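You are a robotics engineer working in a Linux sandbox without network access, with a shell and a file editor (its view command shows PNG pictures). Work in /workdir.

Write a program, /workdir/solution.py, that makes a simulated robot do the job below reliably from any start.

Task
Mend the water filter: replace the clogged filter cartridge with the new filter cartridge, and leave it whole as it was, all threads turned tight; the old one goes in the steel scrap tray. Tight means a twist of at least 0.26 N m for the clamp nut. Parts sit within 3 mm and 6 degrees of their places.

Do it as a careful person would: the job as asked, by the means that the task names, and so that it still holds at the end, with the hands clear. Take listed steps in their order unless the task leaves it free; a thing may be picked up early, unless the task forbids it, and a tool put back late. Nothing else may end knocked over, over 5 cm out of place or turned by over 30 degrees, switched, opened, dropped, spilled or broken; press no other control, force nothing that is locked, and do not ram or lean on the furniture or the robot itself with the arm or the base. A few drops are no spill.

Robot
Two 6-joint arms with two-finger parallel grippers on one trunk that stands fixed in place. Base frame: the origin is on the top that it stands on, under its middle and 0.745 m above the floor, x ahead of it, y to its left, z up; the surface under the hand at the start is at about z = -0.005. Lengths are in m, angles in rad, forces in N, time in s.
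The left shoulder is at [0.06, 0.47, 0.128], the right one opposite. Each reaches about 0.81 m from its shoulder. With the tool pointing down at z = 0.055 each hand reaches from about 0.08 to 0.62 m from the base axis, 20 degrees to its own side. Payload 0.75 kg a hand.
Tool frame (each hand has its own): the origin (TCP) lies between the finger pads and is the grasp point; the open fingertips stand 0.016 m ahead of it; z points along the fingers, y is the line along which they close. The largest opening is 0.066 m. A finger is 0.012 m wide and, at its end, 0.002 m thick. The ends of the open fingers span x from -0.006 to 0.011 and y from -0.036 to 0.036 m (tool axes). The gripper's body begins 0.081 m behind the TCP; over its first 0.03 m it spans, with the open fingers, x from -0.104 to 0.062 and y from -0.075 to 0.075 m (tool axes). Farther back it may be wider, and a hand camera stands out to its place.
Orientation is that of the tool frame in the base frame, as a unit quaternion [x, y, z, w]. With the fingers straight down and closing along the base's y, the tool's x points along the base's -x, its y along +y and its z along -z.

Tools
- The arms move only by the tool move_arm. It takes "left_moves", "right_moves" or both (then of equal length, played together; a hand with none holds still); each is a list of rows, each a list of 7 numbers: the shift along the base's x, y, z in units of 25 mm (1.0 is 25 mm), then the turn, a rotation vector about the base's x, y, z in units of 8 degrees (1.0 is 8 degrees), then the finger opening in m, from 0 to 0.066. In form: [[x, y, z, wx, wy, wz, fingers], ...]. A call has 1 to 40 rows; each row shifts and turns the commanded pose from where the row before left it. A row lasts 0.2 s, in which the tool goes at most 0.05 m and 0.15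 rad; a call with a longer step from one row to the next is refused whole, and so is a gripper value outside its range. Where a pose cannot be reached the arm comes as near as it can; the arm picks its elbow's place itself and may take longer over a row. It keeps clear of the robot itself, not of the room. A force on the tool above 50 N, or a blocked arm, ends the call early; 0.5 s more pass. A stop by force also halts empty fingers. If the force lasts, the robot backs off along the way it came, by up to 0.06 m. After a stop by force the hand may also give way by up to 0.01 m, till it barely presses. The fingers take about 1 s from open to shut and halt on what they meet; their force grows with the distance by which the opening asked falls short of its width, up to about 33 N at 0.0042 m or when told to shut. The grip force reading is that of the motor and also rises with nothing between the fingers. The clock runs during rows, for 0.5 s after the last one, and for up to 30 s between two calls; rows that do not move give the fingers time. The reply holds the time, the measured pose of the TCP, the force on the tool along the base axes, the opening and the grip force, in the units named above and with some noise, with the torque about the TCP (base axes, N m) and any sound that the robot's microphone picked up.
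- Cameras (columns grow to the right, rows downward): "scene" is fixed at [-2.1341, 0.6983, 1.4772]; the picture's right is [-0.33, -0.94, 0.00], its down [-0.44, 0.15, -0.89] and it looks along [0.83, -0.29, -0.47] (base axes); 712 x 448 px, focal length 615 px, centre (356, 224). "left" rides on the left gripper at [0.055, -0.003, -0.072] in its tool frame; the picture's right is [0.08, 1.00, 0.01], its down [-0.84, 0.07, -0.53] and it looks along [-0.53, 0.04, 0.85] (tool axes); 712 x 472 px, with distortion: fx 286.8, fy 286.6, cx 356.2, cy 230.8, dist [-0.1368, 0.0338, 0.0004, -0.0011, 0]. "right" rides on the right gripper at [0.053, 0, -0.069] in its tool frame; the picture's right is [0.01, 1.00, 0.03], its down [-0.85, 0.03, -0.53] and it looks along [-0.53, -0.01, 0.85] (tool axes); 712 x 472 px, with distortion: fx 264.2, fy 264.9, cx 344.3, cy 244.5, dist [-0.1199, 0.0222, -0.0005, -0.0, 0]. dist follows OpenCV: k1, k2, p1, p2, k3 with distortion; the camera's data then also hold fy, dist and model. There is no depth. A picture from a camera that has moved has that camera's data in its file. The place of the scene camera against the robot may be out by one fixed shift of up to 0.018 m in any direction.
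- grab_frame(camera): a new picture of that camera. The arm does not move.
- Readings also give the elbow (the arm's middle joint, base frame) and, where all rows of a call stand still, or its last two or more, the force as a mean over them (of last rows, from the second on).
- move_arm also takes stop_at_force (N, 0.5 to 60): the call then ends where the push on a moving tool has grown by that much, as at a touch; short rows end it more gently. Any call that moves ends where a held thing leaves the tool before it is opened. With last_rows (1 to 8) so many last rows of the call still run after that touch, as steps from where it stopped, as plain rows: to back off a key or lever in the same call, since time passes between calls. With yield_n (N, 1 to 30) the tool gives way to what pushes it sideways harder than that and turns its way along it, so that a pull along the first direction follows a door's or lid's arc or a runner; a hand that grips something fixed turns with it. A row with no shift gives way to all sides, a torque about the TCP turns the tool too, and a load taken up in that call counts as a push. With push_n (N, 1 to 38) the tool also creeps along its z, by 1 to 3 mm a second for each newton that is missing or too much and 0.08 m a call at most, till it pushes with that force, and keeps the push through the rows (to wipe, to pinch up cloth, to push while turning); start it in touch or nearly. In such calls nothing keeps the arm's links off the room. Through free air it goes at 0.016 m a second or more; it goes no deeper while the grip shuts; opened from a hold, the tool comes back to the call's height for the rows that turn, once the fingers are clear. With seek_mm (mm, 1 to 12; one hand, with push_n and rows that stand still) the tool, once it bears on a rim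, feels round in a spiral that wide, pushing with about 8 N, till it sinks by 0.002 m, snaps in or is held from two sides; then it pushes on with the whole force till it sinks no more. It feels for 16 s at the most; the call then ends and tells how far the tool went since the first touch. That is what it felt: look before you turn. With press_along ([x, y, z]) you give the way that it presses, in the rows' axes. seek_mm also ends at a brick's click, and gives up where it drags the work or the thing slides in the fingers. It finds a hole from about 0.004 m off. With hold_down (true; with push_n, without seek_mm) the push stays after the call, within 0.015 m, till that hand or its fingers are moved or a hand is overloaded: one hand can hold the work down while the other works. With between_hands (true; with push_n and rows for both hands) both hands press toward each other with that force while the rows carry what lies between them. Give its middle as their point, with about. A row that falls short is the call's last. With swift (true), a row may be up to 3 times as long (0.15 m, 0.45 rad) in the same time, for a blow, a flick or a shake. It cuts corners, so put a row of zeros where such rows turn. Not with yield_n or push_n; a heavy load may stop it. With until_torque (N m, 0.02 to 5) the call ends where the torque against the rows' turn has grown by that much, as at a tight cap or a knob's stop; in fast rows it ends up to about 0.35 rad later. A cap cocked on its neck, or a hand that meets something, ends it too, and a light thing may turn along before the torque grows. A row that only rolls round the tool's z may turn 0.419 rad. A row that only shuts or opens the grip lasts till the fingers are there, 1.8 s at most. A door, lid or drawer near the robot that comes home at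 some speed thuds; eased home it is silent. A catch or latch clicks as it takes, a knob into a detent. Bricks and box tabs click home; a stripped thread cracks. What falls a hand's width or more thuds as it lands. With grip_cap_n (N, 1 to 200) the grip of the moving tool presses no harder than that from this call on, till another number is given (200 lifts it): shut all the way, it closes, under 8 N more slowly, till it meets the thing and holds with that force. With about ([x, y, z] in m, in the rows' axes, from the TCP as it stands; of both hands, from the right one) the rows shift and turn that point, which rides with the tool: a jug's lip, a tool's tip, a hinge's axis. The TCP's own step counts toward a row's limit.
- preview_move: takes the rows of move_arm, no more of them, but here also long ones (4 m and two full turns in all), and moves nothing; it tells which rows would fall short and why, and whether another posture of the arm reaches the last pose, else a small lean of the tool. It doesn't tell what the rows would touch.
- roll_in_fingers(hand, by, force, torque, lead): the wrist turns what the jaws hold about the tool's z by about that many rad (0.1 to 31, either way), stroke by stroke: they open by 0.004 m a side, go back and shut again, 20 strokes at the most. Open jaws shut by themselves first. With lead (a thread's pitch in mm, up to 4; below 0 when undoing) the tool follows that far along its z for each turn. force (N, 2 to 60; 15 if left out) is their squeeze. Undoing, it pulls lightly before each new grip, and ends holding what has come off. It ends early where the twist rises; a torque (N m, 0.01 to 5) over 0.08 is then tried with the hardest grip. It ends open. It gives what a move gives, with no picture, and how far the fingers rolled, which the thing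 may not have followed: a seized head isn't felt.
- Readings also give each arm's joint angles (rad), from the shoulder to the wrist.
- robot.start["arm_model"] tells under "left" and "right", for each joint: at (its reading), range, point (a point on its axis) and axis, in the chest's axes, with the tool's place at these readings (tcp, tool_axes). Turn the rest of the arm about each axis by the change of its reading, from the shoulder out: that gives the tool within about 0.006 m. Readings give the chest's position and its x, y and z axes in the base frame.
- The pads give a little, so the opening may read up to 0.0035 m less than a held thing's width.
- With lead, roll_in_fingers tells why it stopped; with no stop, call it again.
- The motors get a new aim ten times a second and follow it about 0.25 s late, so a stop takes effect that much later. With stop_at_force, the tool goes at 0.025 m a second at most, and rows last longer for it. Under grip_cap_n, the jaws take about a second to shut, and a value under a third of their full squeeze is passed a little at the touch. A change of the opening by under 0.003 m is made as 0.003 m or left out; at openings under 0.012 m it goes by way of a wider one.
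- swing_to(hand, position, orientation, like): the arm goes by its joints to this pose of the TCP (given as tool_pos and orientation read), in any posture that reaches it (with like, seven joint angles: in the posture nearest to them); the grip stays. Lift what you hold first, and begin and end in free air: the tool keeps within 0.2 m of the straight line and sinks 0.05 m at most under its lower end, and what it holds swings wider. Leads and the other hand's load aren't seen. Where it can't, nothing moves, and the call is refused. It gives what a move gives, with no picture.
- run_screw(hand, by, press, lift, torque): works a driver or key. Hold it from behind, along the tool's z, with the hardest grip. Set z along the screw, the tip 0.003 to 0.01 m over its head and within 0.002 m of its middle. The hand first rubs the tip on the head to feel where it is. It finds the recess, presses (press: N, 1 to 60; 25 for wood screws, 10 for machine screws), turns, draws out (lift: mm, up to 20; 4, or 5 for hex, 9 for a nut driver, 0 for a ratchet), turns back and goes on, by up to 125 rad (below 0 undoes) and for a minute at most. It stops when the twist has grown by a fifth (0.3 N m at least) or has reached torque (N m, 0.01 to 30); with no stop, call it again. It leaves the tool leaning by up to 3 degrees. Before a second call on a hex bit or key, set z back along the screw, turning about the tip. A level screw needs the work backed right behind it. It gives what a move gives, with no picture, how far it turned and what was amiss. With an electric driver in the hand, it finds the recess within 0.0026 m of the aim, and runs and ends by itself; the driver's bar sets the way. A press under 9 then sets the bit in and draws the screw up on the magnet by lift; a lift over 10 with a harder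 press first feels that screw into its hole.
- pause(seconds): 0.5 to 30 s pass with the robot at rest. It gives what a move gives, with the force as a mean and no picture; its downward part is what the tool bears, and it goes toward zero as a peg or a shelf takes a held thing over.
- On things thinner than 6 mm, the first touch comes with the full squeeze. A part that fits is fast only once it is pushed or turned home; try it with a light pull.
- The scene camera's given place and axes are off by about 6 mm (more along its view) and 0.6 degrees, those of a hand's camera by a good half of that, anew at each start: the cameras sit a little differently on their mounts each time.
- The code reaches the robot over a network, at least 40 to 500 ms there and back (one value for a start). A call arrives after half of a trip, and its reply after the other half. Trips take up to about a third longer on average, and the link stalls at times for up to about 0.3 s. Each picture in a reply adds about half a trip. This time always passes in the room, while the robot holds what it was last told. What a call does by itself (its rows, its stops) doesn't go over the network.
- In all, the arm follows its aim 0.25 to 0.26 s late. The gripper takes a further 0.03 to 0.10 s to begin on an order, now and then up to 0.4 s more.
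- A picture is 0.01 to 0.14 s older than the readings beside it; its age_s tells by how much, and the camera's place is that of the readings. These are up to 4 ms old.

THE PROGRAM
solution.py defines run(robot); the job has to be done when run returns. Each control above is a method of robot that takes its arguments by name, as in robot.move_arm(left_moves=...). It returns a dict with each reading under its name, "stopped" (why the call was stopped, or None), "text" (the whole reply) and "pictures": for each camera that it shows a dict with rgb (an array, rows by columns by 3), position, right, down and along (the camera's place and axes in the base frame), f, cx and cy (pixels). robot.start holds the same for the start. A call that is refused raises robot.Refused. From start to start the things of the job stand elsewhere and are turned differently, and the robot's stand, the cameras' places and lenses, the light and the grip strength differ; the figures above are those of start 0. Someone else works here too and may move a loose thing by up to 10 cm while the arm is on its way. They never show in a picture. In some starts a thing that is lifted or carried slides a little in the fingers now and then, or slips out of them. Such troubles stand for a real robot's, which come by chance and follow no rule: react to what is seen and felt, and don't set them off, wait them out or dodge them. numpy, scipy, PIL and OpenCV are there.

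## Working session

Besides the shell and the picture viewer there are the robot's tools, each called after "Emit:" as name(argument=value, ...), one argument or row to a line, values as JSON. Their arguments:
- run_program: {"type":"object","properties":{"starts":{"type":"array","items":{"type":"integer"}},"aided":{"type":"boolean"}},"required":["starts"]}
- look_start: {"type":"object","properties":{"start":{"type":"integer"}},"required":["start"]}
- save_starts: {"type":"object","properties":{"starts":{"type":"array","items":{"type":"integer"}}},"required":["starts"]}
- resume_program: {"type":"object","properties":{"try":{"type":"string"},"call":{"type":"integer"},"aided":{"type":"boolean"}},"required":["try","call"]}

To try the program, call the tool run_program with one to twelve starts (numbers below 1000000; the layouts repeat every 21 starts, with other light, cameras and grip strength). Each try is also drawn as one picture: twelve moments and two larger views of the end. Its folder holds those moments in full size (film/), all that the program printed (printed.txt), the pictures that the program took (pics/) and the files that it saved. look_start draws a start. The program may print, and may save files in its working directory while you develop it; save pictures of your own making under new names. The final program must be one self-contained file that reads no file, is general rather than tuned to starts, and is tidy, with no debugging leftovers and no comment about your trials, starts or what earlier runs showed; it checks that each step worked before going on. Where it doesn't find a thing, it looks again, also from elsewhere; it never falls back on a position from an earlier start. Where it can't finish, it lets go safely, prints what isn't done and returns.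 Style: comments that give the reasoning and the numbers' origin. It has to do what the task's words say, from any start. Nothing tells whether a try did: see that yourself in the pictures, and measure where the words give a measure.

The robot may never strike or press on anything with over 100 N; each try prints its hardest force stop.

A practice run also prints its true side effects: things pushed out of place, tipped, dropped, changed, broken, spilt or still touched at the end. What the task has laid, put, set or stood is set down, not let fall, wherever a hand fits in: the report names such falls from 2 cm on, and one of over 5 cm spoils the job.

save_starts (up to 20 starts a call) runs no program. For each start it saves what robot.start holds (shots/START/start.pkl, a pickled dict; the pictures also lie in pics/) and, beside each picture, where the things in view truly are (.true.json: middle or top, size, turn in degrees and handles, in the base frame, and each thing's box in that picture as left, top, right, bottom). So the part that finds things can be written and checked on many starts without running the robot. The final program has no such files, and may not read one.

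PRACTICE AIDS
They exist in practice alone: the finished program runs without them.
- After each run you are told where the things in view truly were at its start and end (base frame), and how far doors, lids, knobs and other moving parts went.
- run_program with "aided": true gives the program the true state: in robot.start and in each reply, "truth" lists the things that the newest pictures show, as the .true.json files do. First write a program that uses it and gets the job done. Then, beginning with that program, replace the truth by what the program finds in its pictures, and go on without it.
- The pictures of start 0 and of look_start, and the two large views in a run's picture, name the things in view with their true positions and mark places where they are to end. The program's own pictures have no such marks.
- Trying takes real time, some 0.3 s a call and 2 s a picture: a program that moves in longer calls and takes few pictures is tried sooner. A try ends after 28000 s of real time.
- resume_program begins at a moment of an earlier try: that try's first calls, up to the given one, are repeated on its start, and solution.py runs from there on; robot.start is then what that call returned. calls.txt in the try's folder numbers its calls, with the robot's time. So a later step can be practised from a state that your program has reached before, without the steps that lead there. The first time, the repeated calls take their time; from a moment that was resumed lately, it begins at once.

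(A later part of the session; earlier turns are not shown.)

Emit:
run_program(
  starts=[0,2,9,11,17,19],
  aided=true,
)

```text
start 0: the program ran to its end; ended at 183 s after 88 calls; force stops 2, the hardest at 59 N; side effects: none; picture: runs/008_start0/film.png
truly, at the start (base frame, m): filter cartridge middle [0.059, -0.102, 0.024], turned 166.0 degrees; baffle disc middle [0.19, 0.074, 0.108], turned -83.0 degrees; filter bowl middle [0.19, 0.074, 0.083], turned -83.0 degrees; sealing collar middle [0.19, 0.074, 0.13], turned -83.0 degrees; clamp nut middle [0.19, 0.074, 0.148], turned -101.0 degrees; clogged filter cartridge middle [0.19, 0.074, 0.071], turned -83.0 degrees; steel scrap tray top [0.331, -0.188, -0.001], turned 95.0 degrees; mousse bottle middle [0.219, 0.224, 0.075], turned 11.0 degrees; steel scrap tray middle [0.331, -0.188, 0.011], turned 95.0 degrees
truly, at the end (base frame, m): filter cartridge middle [0.059, -0.102, 0.024], turned 166.0 degrees; baffle disc middle [0.19, 0.074, 0.108], turned -83.0 degrees; filter bowl middle [0.19, 0.072, 0.083], turned -83.0 degrees; sealing collar middle [0.19, 0.073, 0.13], turned -82.0 degrees; clamp nut middle [0.19, 0.074, 0.148], turned -101.0 degrees; clogged filter cartridge middle [0.19, 0.074, 0.071], turned -83.0 degrees; steel scrap tray top [0.331, -0.188, -0.001], turned 95.0 degrees; steel scrap tray middle [0.331, -0.188, 0.011], turned 95.0 degrees; mousse bottle middle [0.219, 0.224, 0.075], turned 11.0 degrees
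Traceback (most recent call last):
  File "solution.py", line 1377, in run
    try: _run(Spy(robot))  #DEV
         ~~~~^^^^^^^^^^^^
  File "solution.py", line 1356, in run
    job.work()
    ~~~~~~~~^^
  File "solution.py", line 1343, in work
    self.attempt(self.undo_nut)
    ~~~~~~~~~~~~^^^^^^^^^^^^^^^
  File "solution.py", line 1337, in attempt
    raise Trouble(reason)
<run_path>.Trouble: the left hand fell short of its aim

start 2: the program ran to its end; ended at 1018 s after 545 calls; force stops 0; side effects: none; picture: runs/008_start2/film.png
truly, at the start (base frame, m): filter cartridge middle [0.163, -0.042, 0.024], turned -36.0 degrees; baffle disc middle [0.15, 0.182, 0.104], turned -83.0 degrees; filter bowl middle [0.15, 0.182, 0.08], turned -83.0 degrees; sealing collar middle [0.15, 0.182, 0.124], turned -83.0 degrees; clamp nut middle [0.15, 0.182, 0.143], turned -113.0 degrees; clogged filter cartridge middle [0.15, 0.182, 0.069], turned -83.0 degrees; steel scrap tray top [0.275, -0.313, 0.001], turned -68.0 degrees; lotion bottle middle [0.298, -0.111, 0.087], turned -3.0 degrees; steel scrap tray middle [0.275, -0.313, 0.011], turned -68.0 degrees
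truly, at the end (base frame, m): filter cartridge middle [0.15, 0.182, 0.069], turned -80.0 degrees; baffle disc middle [0.15, 0.182, 0.104], turned -82.0 degrees; filter bowl middle [0.15, 0.182, 0.08], turned -83.0 degrees; sealing collar middle [0.15, 0.183, 0.124], turned -84.0 degrees; clamp nut middle [0.15, 0.182, 0.141], turned -19.0 degrees; clogged filter cartridge middle [0.275, -0.313, 0.028], turned 102.0 degrees; steel scrap tray top [0.277, -0.312, 0.001], turned -68.0 degrees; lotion bottle middle [0.298, -0.111, 0.087], turned -3.0 degrees; steel scrap tray middle [0.277, -0.312, 0.011], turned -68.0 degrees; leaflet middle [0.468, -0.423, 0.122], turned -86.0 degrees

start 9: the program ran to its end; ended at 918 s after 630 calls; force stops 0; side effects: none; picture: runs/008_start9/film.png
truly, at the start (base frame, m): filter cartridge middle [0.234, -0.2, 0.017], turned -97.0 degrees; baffle disc middle [0.261, 0.074, 0.093], turned -87.0 degrees; filter bowl middle [0.261, 0.074, 0.07], turned -87.0 degrees; sealing collar middle [0.261, 0.074, 0.112], turned -87.0 degrees; clamp nut middle [0.261, 0.074, 0.129], turned 62.0 degrees; clogged filter cartridge middle [0.261, 0.074, 0.06], turned -87.0 degrees; steel scrap tray top [0.216, -0.419, -0.004], turned -68.0 degrees; steel scrap tray middle [0.216, -0.419, 0.006], turned -68.0 degrees; leaflet middle [0.578, -0.372, 0.115], turned -96.0 degrees; polish remover pump middle [0.184, 0.224, 0.066], turned -144.0 degrees
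truly, at the end (base frame, m): filter cartridge middle [0.261, 0.074, 0.06], turned -98.0 degrees; baffle disc middle [0.26, 0.074, 0.093], turned -88.0 degrees; filter bowl middle [0.261, 0.073, 0.07], turned -85.0 degrees; sealing collar middle [0.261, 0.074, 0.112], turned -68.0 degrees; clamp nut middle [0.261, 0.074, 0.127], turned 30.0 degrees; clogged filter cartridge middle [0.216, -0.418, 0.021], turned -101.0 degrees; steel scrap tray top [0.216, -0.419, -0.004], turned -68.0 degrees; polish remover pump middle [0.184, 0.224, 0.066], turned -144.0 degrees; steel scrap tray middle [0.216, -0.419, 0.006], turned -68.0 degrees

start 11: the program ran to its end; ended at 467 s after 269 calls; force stops 0; side effects: none; picture: runs/008_start11/film.png
truly, at the start (base frame, m): filter cartridge middle [0.122, 0.027, 0.022], turned 82.0 degrees; baffle disc middle [0.23, 0.121, 0.104], turned -97.0 degrees; filter bowl middle [0.23, 0.121, 0.079], turned -97.0 degrees; sealing collar middle [0.23, 0.121, 0.124], turned -97.0 degrees; clamp nut middle [0.23, 0.121, 0.14], turned -96.0 degrees; clogged filter cartridge middle [0.23, 0.121, 0.068], turned -97.0 degrees; steel scrap tray top [0.123, -0.153, -0.001], turned 99.0 degrees; leaflet middle [0.399, -0.475, 0.125], turned -105.0 degrees; washing-up liquid middle [0.383, 0.263, 0.107], turned 6.0 degrees
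truly, at the end (base frame, m): filter cartridge middle [0.122, 0.027, 0.022], turned 82.0 degrees; baffle disc middle [0.243, 0.326, 0.003], turned -127.0 degrees; filter bowl middle [0.406, 0.128, 0.033], turned 169.0 degrees; sealing collar middle [0.144, 0.222, 0.001], turned -37.0 degrees; clamp nut middle [0.224, 0.266, 0.005], turned -13.0 degrees; clogged filter cartridge middle [0.347, 0.008, 0.022], turned -142.0 degrees; steel scrap tray top [0.123, -0.153, -0.001], turned 99.0 degrees; lotion tube middle [0.31, -0.071, 0.055], turned -156.0 degrees; washing-up liquid middle [0.383, 0.263, 0.107], turned 6.0 degrees; steel scrap tray middle [0.123, -0.153, 0.011], turned 99.0 degrees
Traceback (most recent call last):
  File "solution.py", line 1377, in run
    try: _run(Spy(robot))  #DEV
         ~~~~^^^^^^^^^^^^
  File "solution.py", line 1356, in run
    job.work()
    ~~~~~~~~^^
  File "solution.py", line 1346, in work
    self.attempt(self.scrap, self.old)
    ~~~~~~~~~~~~^^^^^^^^^^^^^^^^^^^^^^
  File "solution.py", line 1337, in attempt
    raise Trouble(reason)
<run_path>.Trouble: the fingers did not get round the clogged cartridge

start 17: the program ran to its end; ended at 925 s after 503 calls; force stops 0; side effects: cool disc is still touched; picture: runs/008_start17/film.png
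truly, at the start (base frame, m): filter cartridge middle [0.218, -0.267, 0.027], turned 161.0 degrees; baffle disc middle [0.185, 0.075, 0.114], turned -88.0 degrees; filter bowl middle [0.185, 0.075, 0.088], turned -88.0 degrees; clamp nut middle [0.185, 0.075, 0.153], turned -88.0 degrees; clogged filter cartridge middle [0.185, 0.075, 0.076], turned -88.0 degrees; steel scrap tray top [0.271, -0.391, 0.002], turned -97.0 degrees; lotion tube middle [0.308, -0.195, 0.058], turned 123.0 degrees; steel scrap tray middle [0.271, -0.391, 0.014], turned -97.0 degrees; leaflet middle [0.544, -0.389, 0.127], turned -98.0 degrees
truly, at the end (base frame, m): filter cartridge middle [0.186, 0.076, 0.076], turned 40.0 degrees; baffle disc middle [0.184, 0.077, 0.182], turned -97.0 degrees; filter bowl middle [0.149, 0.226, 0.039], turned -15.0 degrees; clamp nut middle [0.27, 0.204, 0.008], turned -39.0 degrees; clogged filter cartridge middle [0.273, -0.389, 0.031], turned -14.0 degrees; steel scrap tray top [0.272, -0.391, 0.002], turned -97.0 degrees; lotion tube middle [0.308, -0.195, 0.058], turned 123.0 degrees; steel scrap tray middle [0.272, -0.391, 0.014], turned -97.0 degrees; leaflet middle [0.544, -0.389, 0.127], turned -98.0 degrees
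Traceback (most recent call last):
  File "solution.py", line 1377, in run
    try: _run(Spy(robot))  #DEV
         ~~~~^^^^^^^^^^^^
  File "solution.py", line 1356, in run
    job.work()
    ~~~~~~~~^^
  File "solution.py", line 1348, in work
    self.attempt(self.mount, part)
    ~~~~~~~~~~~~^^^^^^^^^^^^^^^^^^
  File "solution.py", line 1337, in attempt
    raise Trouble(reason)
<run_path>.Trouble: the baffle disc did not go down the rod

start 19: the program ran to its end; ended at 795 s after 418 calls; force stops 0; side effects: none; picture: runs/008_start19/film.png
truly, at the start (base frame, m): filter cartridge middle [0.332, -0.105, 0.021], turned 56.0 degrees; baffle disc middle [0.201, 0.137, 0.109], turned -89.0 degrees; filter bowl middle [0.201, 0.137, 0.083], turned -89.0 degrees; sealing collar middle [0.201, 0.137, 0.131], turned -89.0 degrees; clamp nut middle [0.201, 0.137, 0.149], turned -89.0 degrees; clogged filter cartridge middle [0.201, 0.137, 0.071], turned -89.0 degrees; steel scrap tray top [0.064, -0.257, -0.004], turned -86.0 degrees; mousse bottle middle [0.264, -0.341, 0.072], turned -71.0 degrees; steel scrap tray middle [0.064, -0.257, 0.007], turned -86.0 degrees
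truly, at the end (base frame, m): filter cartridge middle [0.201, 0.137, 0.071], turned 7.0 degrees; baffle disc middle [0.385, 0.158, 0.0], turned -43.0 degrees; filter bowl middle [0.205, 0.28, 0.033], turned -59.0 degrees; sealing collar middle [0.266, 0.258, -0.001], turned 16.0 degrees; clamp nut middle [0.326, 0.179, 0.002], turned 22.0 degrees; clogged filter cartridge middle [0.065, -0.251, 0.025], turned -45.0 degrees; steel scrap tray top [0.064, -0.256, -0.004], turned -86.0 degrees; mousse bottle middle [0.264, -0.341, 0.072], turned -71.0 degrees; steel scrap tray middle [0.064, -0.256, 0.007], turned -86.0 degrees
Traceback (most recent call last):
  File "solution.py", line 1377, in run
    try: _run(Spy(robot))  #DEV
         ~~~~^^^^^^^^^^^^
  File "solution.py", line 1356, in run
    job.work()
    ~~~~~~~~^^
  File "solution.py", line 1348, in work
    self.attempt(self.mount, part)
    ~~~~~~~~~~~~^^^^^^^^^^^^^^^^^^
  File "solution.py", line 1337, in attempt
    raise Trouble(reason)
<run_path>.Trouble: the new cartridge is not in its seat
```

```bash
cd /workdir && wc -l src/*.py && cat src/70_job.py
```

```text
   93 src/10_geom.py
  151 src/20_shapes.py
  192 src/30_view.py
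  216 src/40_arm.py
  124 src/50_survey.py
   89 src/55_things.py
   99 src/58_table.py
  394 src/70_job.py
   26 src/90_dev.py
 1384 total
# ------------------------------------------------------------------ the job

class Job:
    # Where the left hand looks round from (x, y, z, heading in degrees); the right one mirrors it.
    # All lie at about the height at which the hands start. The last is out of the other hand's way.
    LOOKOUTS = ((0.15, 0.08, 0.31, 0), (0.27, 0.11, 0.31, -60), (0.22, 0.10, 0.31, -160), (0.33, 0.22, 0.34, -150),
                (0.20, 0.30, 0.33, -90), (0.09, 0.26, 0.34, 0), (0.22, 0.29, 0.35, 0))
    HOVER = 0.03            # how high the hand stops over what it is about to touch
    PITCH = 1.25 * MM       # of the rod's M8 thread
    THREAD_START = 97 * MM  # the nut's foot, over the housing, when it rests loose on the thread

    def __init__(self, robot):
        self.robot = robot
        self.arms = [Arm(robot, 'left'), Arm(robot, 'right')]
        self.active = None

    # ---- finding things

    def lookout(self, arm, index):
        x, y, z, yaw = self.LOOKOUTS[index]
        return tool_pose((x, y * arm.sign, z), yaw * arm.sign * DEG)

    @staticmethod
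    def viewpoint(arm, target, yaw, height):
        """A pose at that height from which the target shows clear of the fingers."""
        pose = tool_pose((*target[:2], height), yaw)
        for _ in range(4):
            pose = arm.within_reach(pose)
            gaze = pose[:3, :3] @ (-np.sin(18 * DEG), 0, np.cos(18 * DEG))
            sight = unit(target - (pose @ arm.mount())[:3, 3])
            pose = stepped(pose, np.r_[0, 0, 0, np.cross(gaze, sight)])
        return arm.within_reach(pose)

    def survey(self):
        """Look round with both hands, calibrate them on the housing, and map the table."""
        self.arms[0].go(self.lookout(self.arms[0], -1))
        views = []
        for arm in self.arms[::-1]:
            for index in range(len(self.LOOKOUTS)):
                arm.go(self.lookout(arm, index))
                views.append(arm.look())
            find_mount(arm, views[-len(self.LOOKOUTS):])
            find_table_looks(arm, views[-len(self.LOOKOUTS):])
        self.housing = housing = Housing.find(views[::-1])
        if housing is None:
            raise Trouble('the filter was not found')
        housing.add_views(views)
        self.worker, self.helper = sorted(self.arms, key=lambda arm: norm(arm.shoulder - housing.pose[:3, 3]))
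        middle, closer = carry(housing.pose, (0.04, 0, 0)), []
        for arm in (self.helper, self.worker):
            for turn in (-70, 0, 70):
                arm.go(self.viewpoint(arm, middle, arm.bearing(housing.pose) + arm.sign * turn * DEG, 0.3))
                closer.append(arm.look())
            if arm is self.helper:
                arm.go(self.lookout(arm, -1))
        housing.add_views(closer)
        self.active, self.views = self.worker, views + closer
        self.table = Table(housing, self.views)

    def take_stock(self):
        scale, table = self.housing.scale, self.table
        self.nut = Part('clamp nut', NUT, scale, lambda r, g, b: r < 110, 90, 36, 3)
        self.collar = Part('sealing collar', COLLAR, scale, lambda r, g, b: r > 2 * b, 77, 28, 2.5)
        self.bowl = Part('filter bowl', BOWL, scale, lambda r, g, b: True, 0, 58, 50, bore_at=72)
        self.baffle = Part('baffle disc', BAFFLE, scale, lambda r, g, b: g > 1.2 * r, 55, 24, 7.5)
        self.old = Part('clogged cartridge', CARTRIDGE, scale, lambda r, g, b: b < 0.8 * r, 0, 44, 28)
        self.new = Part('new cartridge', CARTRIDGE, scale, lambda r, g, b: b > 0.7 * r, 0, 44, 28)
        self.tray = Tray('scrap tray', TRAY)
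        self.stack = [self.old, self.baffle, self.bowl, self.collar, self.nut]
        for part in self.stack:
            part.pose = self.on_rod(part.seat)
        depth = table.distances(~table.taken)
        unknown = table.relief(HOUSING, self.housing.pose) == 0
        for thing in (self.new, self.tray):
            places = table.places(unknown & (depth > thing.radius - 0.018) & (depth < thing.radius + 0.03))
            places = [p for p in places if p[0] > -0.05 and 0.13 < min(norm((p - arm.shoulder)[:2]) for arm in self.arms) < 0.58]
            thing.pose = thing.search(self.views, places)
            if thing.pose is None:
                raise Trouble('the %s was not found' % thing.name)
            log('FOUND', thing.name, mm(thing.pose[:3, 3]), truth('tray') if thing is self.tray else truth('filter cartridge'))  #DEV
            table.forget(thing.shape, thing.pose @ thing.size)
        table.things = [self.new, self.tray, *self.stack]
        table.update()
        self.rod_yaw = table.best_yaw(self.worker, self.on_rod(self.new.tips + TIPS)[:3, 3], OPEN, 0.5)[1]
        log('rod yaw', self.rod_yaw / DEG)  #DEV
        del self.views

    def on_rod(self, height):
        return frame(self.housing.pose[:3, 3] + (0, 0, height))

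    def is_on_rod(self, part):
        return norm((part.pose - self.housing.pose)[:2, 3]) < 0.008

    def spot(self, arm, thing, radius=0.13):
        """One look: is the thing where it was, or else within the radius of that place?"""
        view = arm.look()
        if thing is not self.tray and self.is_on_rod(thing):
            view.covers.append((HOUSING, inv(view.camera()) @ self.housing.pose))
            score, pose = thing.refine(view, thing.pose, thing.FREE, (5, 4, 3, 2))
        else:
            score, pose = thing.refine(view, thing.pose)
        log('  spot', thing.name, round(score, 2), mm(pose[:3, 3]), 'moved', mm((pose - thing.pose)[:3, 3]), 'tilt %.1f' % (tilt(pose) / DEG), DEV.get('colour'))  #DEV
        if score < SEEN:
            steps = np.arange(-radius, radius, 0.025)
            places = grid(steps + thing.pose[0, 3], steps + thing.pose[1, 3], self.table.level).reshape(-1, 3)
            pose = thing.search([view], places)
            log('  SEARCH', thing.name, None if pose is None else mm(pose[:3, 3]))  #DEV
        if pose is not None:
            thing.pose = pose
        return pose is not None

    def locate(self, arm, thing):
        """Look from where the hand is, then from higher up and from several sides."""
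        if self.spot(arm, thing):
            return
        target = np.r_[thing.pose[:2, 3], self.table.level]
        for turn, radius in ((70, 0.2), (0, 0.2), (-70, 0.2), (-140, 0.4), (140, 0.4)):
            yaw = arm.bearing(thing.pose) + arm.sign * turn * DEG
            self.travel(arm, self.viewpoint(arm, target, yaw, 0.3))
            if self.spot(arm, thing, radius):
                return
        raise Trouble('the %s was not found' % thing.name)

    def check_hold(self, arm):
        """Measure how the part sits in the fingers."""
        view, part = arm.look(), arm.part
        tool = view.tool()
        score, pose = part.refine(view, tool @ arm.held, part.HELD, (6, 4, 3, 2))
        if score < 0.8:
            guesses = [tool @ frame((0, 0, slid), (0, turned, 0)) @ part.hold @ part.size
                       for slid in np.arange(-4, 21, 3) * MM for turned in np.arange(-30, 31, 6) * DEG]
            for _, (_, _, guess) in zip(range(3), view.slide(part.shape, guesses, 16)):
                score, pose = max((score, pose), part.refine(view, guess @ inv(part.size), part.FREE, (4, 3, 2)),
                                  key=lambda find: find[0])
        held = inv(tool) @ pose
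        log('  held', part.name, round(score, 2), mm((held - part.hold)[:3, 3]), 'change', mm((held - arm.held)[:3, 3]), 'tilt', (held[:2, 2] / DEG).round(1), 'open', mm(arm.opening - part.width))  #DEV
        if score > 0.45:
            arm.held = held
        return view

    # ---- carrying things

    def travel(self, arm, goal):
        """One hand works at a time; the other waits on its own side."""
        if self.active is not arm:
            self.table.travel(self.active, self.lookout(self.active, -1))
            self.active = arm
        self.table.travel(arm, goal)

    @staticmethod
    def tool_for(place, yaw, held):
        """The tool's pose that has a part, held like this, upright at that place."""
        square = frame(held[:3, 3], np.cross((0, 0, -1), held[:3, 2])) @ frame(turn=(0, np.pi, 0))
        return frame(place[:3, 3], (0, 0, yaw)) @ inv(square)

    def reaches(self, arm, part, place):
        hover = above(self.tool_for(place, 0, part.hold), part.height - part.tips + self.HOVER)
        return arm.overreach(hover) < 0

    def pick(self, arm, part):
        """Take a part off the table or the rod. False if it turns out to stand beyond this arm's reach."""
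        clear = part.height - part.tips
        arm.fingers = min(part.width + 0.02, OPEN)
        for _ in range(4):
            expected = part.pose
            if not self.reaches(arm, part, expected):
                return False
            self.table.update(but=part)
            yaw = self.table.best_yaw(arm, carry(expected, (0, 0, part.tips + TIPS)), arm.fingers)[1]
            yaw = self.rod_yaw if self.is_on_rod(part) else yaw
            self.travel(arm, above(self.tool_for(expected, yaw, part.hold), clear + self.HOVER))
            hover = arm.reading
            self.locate(arm, part)
            if arm.reading is hover and norm((part.pose - expected)[:3, 3]) < 0.012:
                break
        grasp = self.tool_for(part.pose, yaw, part.hold)
        arm.trim(above(grasp, clear + 3 * MM), min((arm.fingers - part.width) / 6, 1.2 * MM), 3 * MM)
        if arm.sink(grasp) > 3 * MM:
            raise Mishap('the fingers did not get round the %s' % part.name)
        arm.grip(0)
        log('  grip', part.name, mm(arm.opening - part.width))  #DEV
        if not -6 * MM < arm.opening - part.width < 3 * MM:
            raise Mishap('the fingers missed the %s' % part.name)
        arm.part, arm.held = part, inv(arm.pose) @ frame(part.pose[:3, 3], (0, 0, yaw))
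        arm.held[1, 3] = 0
        self.lift(arm, self.is_on_rod(part))
        return True

    def lift(self, arm, off_rod):
        """Straight up. Friction keeps a rising hand up to 10 mm under its command."""
        foot = (arm.pose @ arm.held)[2, 3]
        goal = carry(self.housing.pose, (0, 0, ROD_LENGTH))[2] if off_rod else foot
        arm.shift((0, 0, goal - foot + self.HOVER - arm.lag[2]))
        self.check_hold(arm)

    def free_place(self, part, arms):
        """A bare place near the part, with room for each of these hands."""
        table, choices = self.table, []
        table.update(but=part)
        for place in table.places(table.space > part.radius + 0.012, 4):
            pose, tcp = frame(place), place + (0, 0, part.tips + TIPS)
            distance = norm(place[:2] - self.housing.pose[:2, 3])
            if distance > 0.35 or place[0] < 0.03 or not all(self.reaches(arm, part, above(pose, 0.02)) for arm in arms):
                continue
            if min(norm(place[:2] - arm.shoulder[:2]) for arm in arms) < 0.22:      # the elbow would fold up
                continue
            cost = 2 * distance + sum(table.best_yaw(arm, tcp, min(part.width + 0.02, OPEN), step=30)[0] for arm in arms)
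            if len(arms) == 1:      # leave the strip that both hands reach free for handing over
                cost += 10 * max(0.12 - self.helper.overreach(tool_pose(tcp, 0)), 0)
            choices.append((cost, tuple(place)))
        if not choices:
            raise Trouble('there is no room to put the %s down' % part.name)
        log('  place', part.name, '%.2f' % min(choices)[0], mm(min(choices)[1]), len(choices))  #DEV
        return frame(min(choices)[1])

    def set_down(self, arm, place):
        part = arm.part
        self.table.update(but=part)
        yaw = self.table.best_yaw(arm, carry(place, (0, 0, part.tips + TIPS)), min(part.width + 0.02, OPEN))[1]
        self.travel(arm, above(self.tool_for(place, yaw, arm.held), self.HOVER + 0.01))
        self.check_hold(arm)
        goal = self.tool_for(place, yaw, arm.held)
        arm.trim(above(goal, 0.012), 3 * MM, 4 * MM)
        if arm.sink(above(goal, -0.008), 3 * MM) > 0.016:
            raise Mishap('something is in the way of the %s' % part.name)
        self.let_go(arm)

    def let_go(self, arm):
        """Open, rise clear, and see that the part stands where it was put."""
        part = arm.part
        part.pose = frame((arm.pose @ arm.held)[:3, 3])
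        log('  let go', part.name, mm(part.pose[:3, 3]), 'table', mm(self.table.level))  #DEV
        top = carry(self.housing.pose, (0, 0, ROD_LENGTH))[2] if self.is_on_rod(part) else -1
        arm.release()
        arm.shift((0, 0, max(top, part.pose[2, 3] + part.height) + TIPS + self.HOVER - arm.pose[2, 3] - arm.lag[2]))
        self.locate(arm, part)

    def fetch(self, arm, part):
        """Get a part into this hand; the other one brings it nearer if need be."""
        other = self.helper if arm is self.worker else self.worker
        if arm.part is part or (other.part is None and self.pick(arm, part)):
            return
        if other.part is None and not self.pick(other, part):
            raise Trouble('the %s is out of reach' % part.name)
        self.set_down(other, self.free_place(part, self.arms))
        if not self.pick(arm, part):
            raise Mishap('the %s is out of reach again' % part.name)

    def park(self, part):
        self.fetch(self.worker, part)
        self.set_down(self.worker, self.free_place(part, [self.worker]))

    def scrap(self, part):
        arm = self.worker if self.reaches(self.worker, part, above(self.tray.pose, 0.05)) else self.helper
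        self.fetch(arm, part)
        self.set_down(arm, above(self.tray.pose, 4 * MM))
        self.spot(arm, self.tray)

    # ---- work on the rod

    def work_down(self, goal, within):
        """Lower the held part. Where it catches on an edge, stir it under light pressure till it drops."""
        arm, radius, highest = self.worker, 0, np.inf
        while radius < 5 * MM:
            left = arm.sink(above(goal, -MM)) - MM
            if left < within:
                return True
            radius = 2.5 * MM if left < highest - 2.5 * MM else radius + 1.5 * MM
            highest = min(left, highest)
            log('  STIR', mm(radius), 'left', mm(left))  #DEV
            arm.stir(radius)
        return False

    def thread_on(self, part, seat):
        """Bring a part over the rod and down to that height."""
        arm, rod = self.worker, ROD_LENGTH * self.housing.scale

        def at(foot):
            return self.tool_for(self.on_rod(foot), self.rod_yaw, arm.held)

        self.fetch(arm, part)
        self.travel(arm, at(rod + self.HOVER))
        self.check_hold(arm)
        if part.bore_at:
            arm.trim(at(rod - 0.02), 1.5 * MM, 4 * MM)
            arm.sink(at(rod - part.bore_at + 0.012), 0.012)
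        arm.trim(at(rod - part.bore_at + 3 * MM))
        if not self.work_down(at(seat), 2 * MM):
            self.lift(arm, True)
            raise Mishap('the %s did not go down the rod' % part.name)

    def mount(self, part):
        self.thread_on(part, part.seat)
        self.let_go(self.worker)
        miss = (part.pose - self.on_rod(part.seat))[:3, 3]
        log('MOUNTED', part.name, mm(miss), tilt(part.pose) / DEG)  #DEV
        if norm(miss) > 2.5 * MM or tilt(part.pose) > 5 * DEG:
            raise Mishap('the %s is not in its seat' % part.name)

    def nut_grasp(self, foot, wrist_turn):
        arm = self.worker
        return self.tool_for(self.on_rod(foot), arm.bearing(self.housing.pose) + wrist_turn, self.nut.hold)

    def regrip_nut(self, foot, wrist_turn):
        arm = self.worker
        arm.grip(self.nut.width + 0.016)
        arm.roll(wrist_turn - arm.wrist_turn(arm.pose))
        arm.trim(self.nut_grasp(foot, arm.wrist_turn(arm.pose)), MM, 2 * MM)
        arm.grip(0)
        if abs(arm.opening - self.nut.width + 2 * MM) > 4 * MM:
            raise Mishap('the fingers missed the nut')

    def undo_nut(self):
        arm, nut, swing = self.worker, self.nut, 135 * DEG
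        arm.fingers = nut.width + 0.016
        self.travel(arm, self.tool_for(self.on_rod(nut.seat + nut.height + self.HOVER), self.rod_yaw, nut.hold))
        self.housing.add_views([arm.look()])
        self.locate(arm, nut)
        foot, free = (nut.pose - self.housing.pose)[2, 3], self.THREAD_START * self.housing.scale
        for _ in range(20):
            self.regrip_nut(min(foot, free), -swing)
            arm.roll(2 * swing)
            foot += self.PITCH * swing / np.pi
            log('  stroke', mm(foot), 'twist %.2f' % arm.twist, 'lag', mm(arm.lag[:3]), (arm.lag[5] / DEG).round(1), arm.force, mm(arm.opening), 'z', mm(arm.pose[2, 3]))  #DEV
            if DEV['truth']: arm.look(); log(truth('nut'))  #DEV
            if foot > free:
                before, pull = arm.pose, 0.016 - arm.lag[2]
                arm.shift((0, 0, pull), 4 * MM)
                log('  pull', mm(arm.pose[2, 3] - before[2, 3]), arm.force)  #DEV
                if arm.pose[2, 3] - before[2, 3] > 4 * MM:
                    arm.part, arm.held = nut, nut.hold
                    self.lift(arm, True)
                    return
                arm.shift((0, 0, -pull))
        raise Mishap('the nut did not come off')

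    def tighten_nut(self):
        arm, nut, swing = self.worker, self.nut, 135 * DEG
        foot = self.THREAD_START * self.housing.scale
        self.thread_on(nut, foot)
        arm.part = None
        for _ in range(20):
            arm.shift((0, 0, arm.pressed - 2 * MM))
            angle = arm.wrist_turn(arm.pose) + swing
            stopped = arm.roll(-angle, 0.14, until_torque=0.2)
            foot -= self.PITCH * angle / (2 * np.pi)
            log('  stroke', mm(foot), 'twist %.2f' % arm.twist, 'lag', mm(arm.lag[:3]), (arm.lag[5] / DEG).round(1), arm.force, mm(arm.opening), 'z', mm(arm.pose[2, 3]), 'turn', arm.wrist_turn(arm.pose) / DEG)  #DEV
            if DEV['truth']: arm.look(); log(truth('nut'))  #DEV
            if stopped:
                break
            self.regrip_nut(max(foot, nut.seat), swing)
        self.regrip_nut(nut.seat, swing)
        for k in range(30):  #DEV
            arm.roll(-0.04); log('  wind', k, 'twist %.2f' % arm.twist, 'turn %.1f' % (arm.wrist_turn(arm.pose) / DEG), 'lag', (arm.lag[5] / DEG).round(1), mm(arm.opening))  #DEV
            if k % 5 == 4 and DEV['truth']: arm.look(); log(truth('nut'))  #DEV
        arm.release()
        arm.shift((0, 0, 0.06))

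    # ---- the whole of it

    def attempt(self, step, *parts):
        for _ in range(3):
            log('=====', step.__name__, [p.name for p in parts])  #DEV
            try:
                return step(*parts)
            except Mishap as mishap:
                log('MISHAP', mishap)  #DEV
                reason = mishap
                arm = self.active
                if not arm.part:
                    arm.grip(OPEN)
                    arm.shift((0, 0, 0.06))
        raise Trouble(reason)

    def work(self):
        self.survey()
        self.take_stock()
        if DEV.get('survey'): return  #DEV
        self.attempt(self.undo_nut)
        for part in (self.nut, self.collar, self.bowl, self.baffle):
            self.attempt(self.park, part)
        self.attempt(self.scrap, self.old)
        for part in (self.new, self.baffle, self.bowl, self.collar):
            self.attempt(self.mount, part)
        self.attempt(self.tighten_nut)
        self.travel(self.worker, self.lookout(self.worker, -1))


def run(robot):
    job = Job(robot)
    DEV['state']['job'] = job  #DEV
    job.work()
```

```bash
cd /workdir && cat src/40_arm.py src/90_dev.py
```

```text
# --------------------------------------------------------------------- arms

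OPEN = 0.066
TIPS = 0.016        # from the TCP to the fingertips


class Arm:
    """One arm. All poses that go in and out are true ones: readings with the fitted errors added."""
    JOINTS = [0, 1, 3, 4, 5, 6]                 # the third of the seven readings is no joint
    # What may be wrong, and by about how much: the six joints' zeros (rad), their sag (rad for
    # each m of lever), and the camera's place (m) and turn (rad) on its bracket.
    ERROR_SPREAD = np.r_[0.015, 0.015, 0.015, 0.04, 0.04, 0.04, 0.01, 0.01, 0.01, 0.01,
                         0.002, 0.002, 0.004, 0.005, 0.005, 0.005]

    def __init__(self, robot, side):
        self.robot, self.side = robot, side
        self.sign = 1 if side == 'left' else -1
        model = robot.start['arm_model'][side]
        self.chest = frame(robot.start['chest position'])
        self.zero, self.limits, self.points, self.axes = (
            np.array(model[key])[self.JOINTS] for key in ('at', 'range', 'point', 'axis'))
        self.tool_at_zero = frame(model['tcp'], rotation_vector(np.transpose(model['tool_axes'])))
        self.shoulder = carry(self.chest, self.points[1])
        self.wrist = carry(inv(self.tool_at_zero), self.points[4])
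        self.length = norm(self.points[2] - self.points[1]) + norm(self.points[4] - self.points[2])
        self.errors = np.zeros(len(self.ERROR_SPREAD))
        self.note(robot.start)
        self.command, self.fingers, self.slack = self.reading, OPEN, 0.0
        self.told_mount = inv(self.reading) @ View.told_pose(robot.start['pictures'][side])
        self.table_looks = None
        self.part = self.held = None            # what the fingers hold, and its pose in the tool frame

    def note(self, reply):
        side = self.side
        self.reply = reply
        self.reading = frame(reply[side + '_tool_pos'], Rotation.from_quat(reply[side + '_orientation']).as_rotvec())
        self.joints = np.array(reply[side + '_joint angles'])[self.JOINTS]
        self.opening = reply[side + '_opening']
        self.force = np.array(reply.get(side + '_mean force', reply[side + '_ft_force']))  #DEV
        self.twist = -self.reading[:3, 2] @ reply[side + '_wrist_torque']

    def kinematics(self, joints):
        """The tool's pose, its Jacobian and a point on each joint's axis."""
        pose, axes, points = self.chest, [], []
        for axis, point, angle in zip(self.axes, self.points, joints - self.zero):
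            axes.append(pose[:3, :3] @ axis)
            points.append(carry(pose, point))
            turn = frame(turn=axis * angle)
            turn[:3, 3] = point - turn[:3, :3] @ point
            pose = pose @ turn
        pose = pose @ self.tool_at_zero
        return pose, np.c_[np.cross(axes, pose[:3, 3] - points), axes].T, np.array(points)

    def corrected(self, reading, jacobian, errors=None):
        errors = self.errors if errors is None else errors
        # The Jacobian's third row is the lever with which weight at the tool turns each joint.
        angles = errors[:6] - np.r_[0, errors[6:10], 0] * jacobian[2]
        pose = reading
        for column, angle in zip(jacobian.T[::-1], angles[::-1]):
            pivot = reading[:3, 3] + np.cross(column[3:], column[:3])
            turn = frame(turn=column[3:] * angle)
            turn[:3, 3] = pivot - turn[:3, :3] @ pivot
            pose = turn @ pose
        return pose

    def mount(self, errors=None):
        """The camera's pose in the tool frame."""
        errors = self.errors if errors is None else errors
        return self.told_mount @ frame(errors[10:13], errors[13:16])

    @property
    def pose(self):
        return self.corrected(self.reading, self.kinematics(self.joints)[1])

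    def bearing(self, pose):
        away = pose[:2, 3] - self.shoulder[:2]
        return np.arctan2(away[1], away[0])

    def wrist_turn(self, pose):
        return wrapped(heading(pose) - self.bearing(pose))

    def overreach(self, pose):
        """How much farther out a pose lies than the arm reaches with its elbow still 30 degrees bent."""
        away = carry(pose, self.wrist) - self.shoulder
        return norm(away[:2]) - np.sqrt(max((self.length * np.cos(15 * DEG)) ** 2 - away[2] ** 2, 0))

    def within_reach(self, pose):
        return stepped(pose, np.r_[unit(self.shoulder[:2] - pose[:2, 3]) * max(self.overreach(pose), 0), 0])

    def posture(self, pose):
        """The joint readings at which the tool truly has this pose."""
        joints = np.array([-self.sign * self.bearing(pose), 0.2, 1.5, 0, 1.4, self.sign * self.wrist_turn(pose)])
        for _ in range(40):
            reading, jacobian, _ = self.kinematics(joints)
            miss = gap(pose, self.corrected(reading, jacobian))
            if norm(miss) < 1e-4 and np.all((joints > self.limits[:, 0]) & (joints < self.limits[:, 1])):
                return joints
            step = np.linalg.solve(jacobian.T @ jacobian + 1e-5 * np.eye(6), jacobian.T @ miss)
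            joints = joints + step / max(1, 2 * np.abs(step).max())
        raise Mishap('the %s hand cannot reach %s' % (self.side, pose[:3, 3].round(3)))

    def way(self, poses, pace=0.03):
        """Poses a row apart along straight lines, turning the way round that the wrist's range allows."""
        way = poses[:1]
        for start, end in zip(poses, poses[1:]):
            spin = self.bearing(end) + self.wrist_turn(end) - self.bearing(start) - self.wrist_turn(start)
            rest = gap(stepped(end, (0, 0, 0, 0, 0, -spin)), start)
            count = int(max(norm(rest[:3]) / pace, (abs(spin) + norm(rest[3:])) / 0.14)) + 1
            way += [stepped(stepped(start, rest * t), (0, 0, 0, 0, 0, spin * t))
                    for t in np.arange(1, count + 1) / count]
        return way

    def look(self):
        view = View(self, self.robot.grab_frame(camera=self.side)['pictures'][self.side])
        if self.part:
            view.covers.append((self.part.shape, inv(self.mount()) @ self.held @ self.part.size))
        keep(view)  #DEV
        return view

    def send(self, steps, **options):
        """Play shifts and turns (m, rad) as rows, keeping track of the commanded pose."""
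        rows = [[*(step[:3] / 0.025), *(step[3:] / (8 * DEG)), self.fingers] for step in steps]
        reply = self.robot.move_arm(**{self.side + '_moves': np.array(rows).tolist()}, **options)
        self.note(reply)
        for step in steps:
            self.command = stepped(self.command, step)
        DEV['state'].setdefault('moves', []).append((self.side, DEV['calls'], self.command, self.reading, self.joints, self.force, self.opening, self.twist))  #DEV
        if reply['stopped']:
            log('  STOPPED', self.side, reply['stopped'], mm(self.lag[:3]), self.force)  #DEV
            self.command = self.reading         # the robot, too, goes on from where it got to
        if self.part and self.opening < 0.4 * min(self.part.width, self.part.height):
            part, self.part = self.part, None
            part.pose = self.pose @ self.held
            raise Mishap('the %s slipped out of the fingers' % part.name)
        return reply['stopped']

    @property
    def lag(self):
        return gap(self.command, self.reading)

    def shift(self, step, pace=0.01):
        """Move by a shift and turn in even rows of at most pace m."""
        step = np.r_[step, np.zeros(6 - len(step))]
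        count = min(int(max(norm(step[:3]) / pace, norm(step[3:]) / 0.13)) + 1, 39)
        stopped = self.send([step / count] * count + [np.zeros(6)])
        if stopped:
            raise Mishap('the %s hand was stopped: %s' % (self.side, stopped))

    def go(self, *poses):
        """Go through these poses in free air."""
        way = self.way([self.command] + [self.kinematics(self.posture(pose))[0] for pose in poses])
        steps = [gap(b, a) for a, b in zip(way, way[1:])] + [np.zeros(6)] * 2
        for first in range(0, len(steps), 40):
            stopped = self.send(steps[first:first + 40])
            if stopped:
                raise Mishap('the %s hand was stopped: %s' % (self.side, stopped))
        if norm(self.lag[:3]) > 0.022 or norm(self.lag[3:]) > 6 * DEG:       # more than friction explains
            log('  SHORT', self.side, mm(self.lag[:3]), self.lag[3:] / DEG, self.force)  #DEV
            self.command = self.reading
            raise Mishap('the %s hand fell short of its aim' % self.side)

    def trim(self, pose, within=0.6 * MM, height=1.5 * MM, tries=14):
        """The joints stick, so nudge the command by what is missing till the readings agree."""
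        for _ in range(tries):
            miss = gap(pose, self.pose)
            if norm(miss[:2]) < within and abs(miss[2]) < height and norm(miss[3:5]) < within / 0.06:
                break
            miss[2] *= abs(miss[2]) > height
            before = self.reading[2, 3]
            self.shift(np.clip(0.7 * miss, -0.02, 0.02))
            if self.reading[2, 3] < before - 3 * MM:
                self.slack = self.lag[2]
        miss = gap(pose, self.pose); log('  trim', _, mm(miss[:3]), (miss[3:] / DEG).round(1), 'lag', mm(self.lag[:3]), mm(self.slack))  #DEV

    @property
    def pressed(self):
        """How much farther the command lies below the tool than it does in a free descent."""
        return self.slack - self.lag[2]

    def sink(self, pose, stride=8 * MM):
        """Go down to a pose in short steps, or till something bears the tool with about 5 N.
        Gives the height that is left."""
        for count in range(60):
            miss = gap(pose, self.pose)
            if miss[2] > -0.7 * MM or self.pressed > 3.5 * MM:
                break
            step = 0.5 * miss
            step[2] = max(miss[2] - 0.5 * MM, -stride, -3 * MM if count < 3 or self.pressed > 2 * MM else -1)
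            self.shift(step, 4 * MM)
        log('  sink', count, mm(miss[:3]), (miss[3:] / DEG).round(1), 'lag', mm(self.lag[:3]), 'pressed', mm(self.pressed), self.force)  #DEV
        return -miss[2]

    def stir(self, radius):
        """Circle twice round the present command and come back to it."""
        angles = np.linspace(0, 4 * np.pi, 21)
        radii = radius * np.minimum(1, np.minimum(angles, 4 * np.pi - angles) / np.pi)
        way = np.c_[radii * np.cos(angles), radii * np.sin(angles), np.zeros((21, 4))]
        self.send(list(np.diff(way, axis=0)))

    def release(self):
        """Stop pressing first, or the hand would dive when the fingers open."""
        if self.pressed > 0:
            self.shift((0, 0, self.pressed + MM))
        self.part = None
        self.grip(self.opening + 0.02)

    def grip(self, opening, **options):
        self.fingers = float(np.clip(opening, 0, OPEN))
        self.send([np.zeros(6)] * 2, **options)

    def roll(self, angle, pace=0.4, **options):
        """Turn the last joint alone; counterclockwise seen from above."""
        count = int(abs(angle) / pace) + 1
        return self.send([np.r_[0, 0, 0, -self.command[:3, 2] * angle / count]] * count + [np.zeros(6)], **options)


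def extra(r): return {k: v for k, v in r.items() if not k.startswith(('left_', 'right_', 'chest', 'left joints', 'right joints', 'head')) and k not in ('text', 'time', 'truth', 'pictures', 'stopped')}  #DEV
def truth(*names):  #DEV
    return ' | '.join('%s %s tilt %s yaw %s' % (t['name'], t.get('centre'), t.get('tilt'), t['yaw']) for t in DEV['truth'] or [] if 'centre' in t and any(n == t['name'] or (n in t['name'] and ' ' not in n) for n in names))  #DEV
class Spy:  #DEV
    def __init__(s, robot): s.r = robot; s.start = robot.start; s.Refused = robot.Refused; DEV['truth'] = robot.start.get('truth')  #DEV
    def __getattr__(s, name):  #DEV
        if name.startswith('__') or name == 'r': raise AttributeError(name)  #DEV
        def call(**k):  #DEV
            r = getattr(s.r, name)(**k); DEV['calls'] += name != 'preview_move'; DEV['t'] = r.get('time', DEV['t']); DEV['truth'] = r.get('truth', DEV['truth'])  #DEV
            if name != 'grab_frame' and extra(r): log('   >', name, r['stopped'], extra(r))  #DEV
            return r  #DEV
        return call  #DEV
    def __getstate__(s): return {}  #DEV
def keep(v):  #DEV
    w = View.__new__(View); w.__dict__.update({k: x for k, x in v.__dict__.items() if k not in ('rgb', 'blocked')}); w.truth = DEV['truth']; w.call = DEV['calls']; w.errors = v.arm.errors.copy(); w.fits = v.fits = []; v.index = len(DEV['views']); DEV['views'].append(w)  #DEV
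_run = run  #DEV
def run(robot):  #DEV
    t0 = time.process_time()  #DEV
    try: _run(Spy(robot))  #DEV
    except Exception: log(traceback.format_exc()); print(traceback.format_exc()[-600:])  #DEV
    log('cpu', time.process_time() - t0)  #DEV
    open('log.txt', 'w').write('\n'.join(DEV['log']) + '\n')  #DEV
    import io, sys  #DEV
    class P(pickle.Pickler):  #DEV
        def persistent_id(s, o): return 'V%d' % o.index if type(o) is View and 'rgb' in o.__dict__ else 'fn' if type(o).__name__ == 'function' and o.__name__ == '<lambda>' else o.__name__ if isinstance(o, type) and globals().get(o.__name__) is o and o.__name__ != 'Rotation' else None  #DEV
    with open('dev.pkl', 'wb') as f: P(f, 4).dump(dict(views=DEV['views'], state=DEV['state']))  #DEV
```

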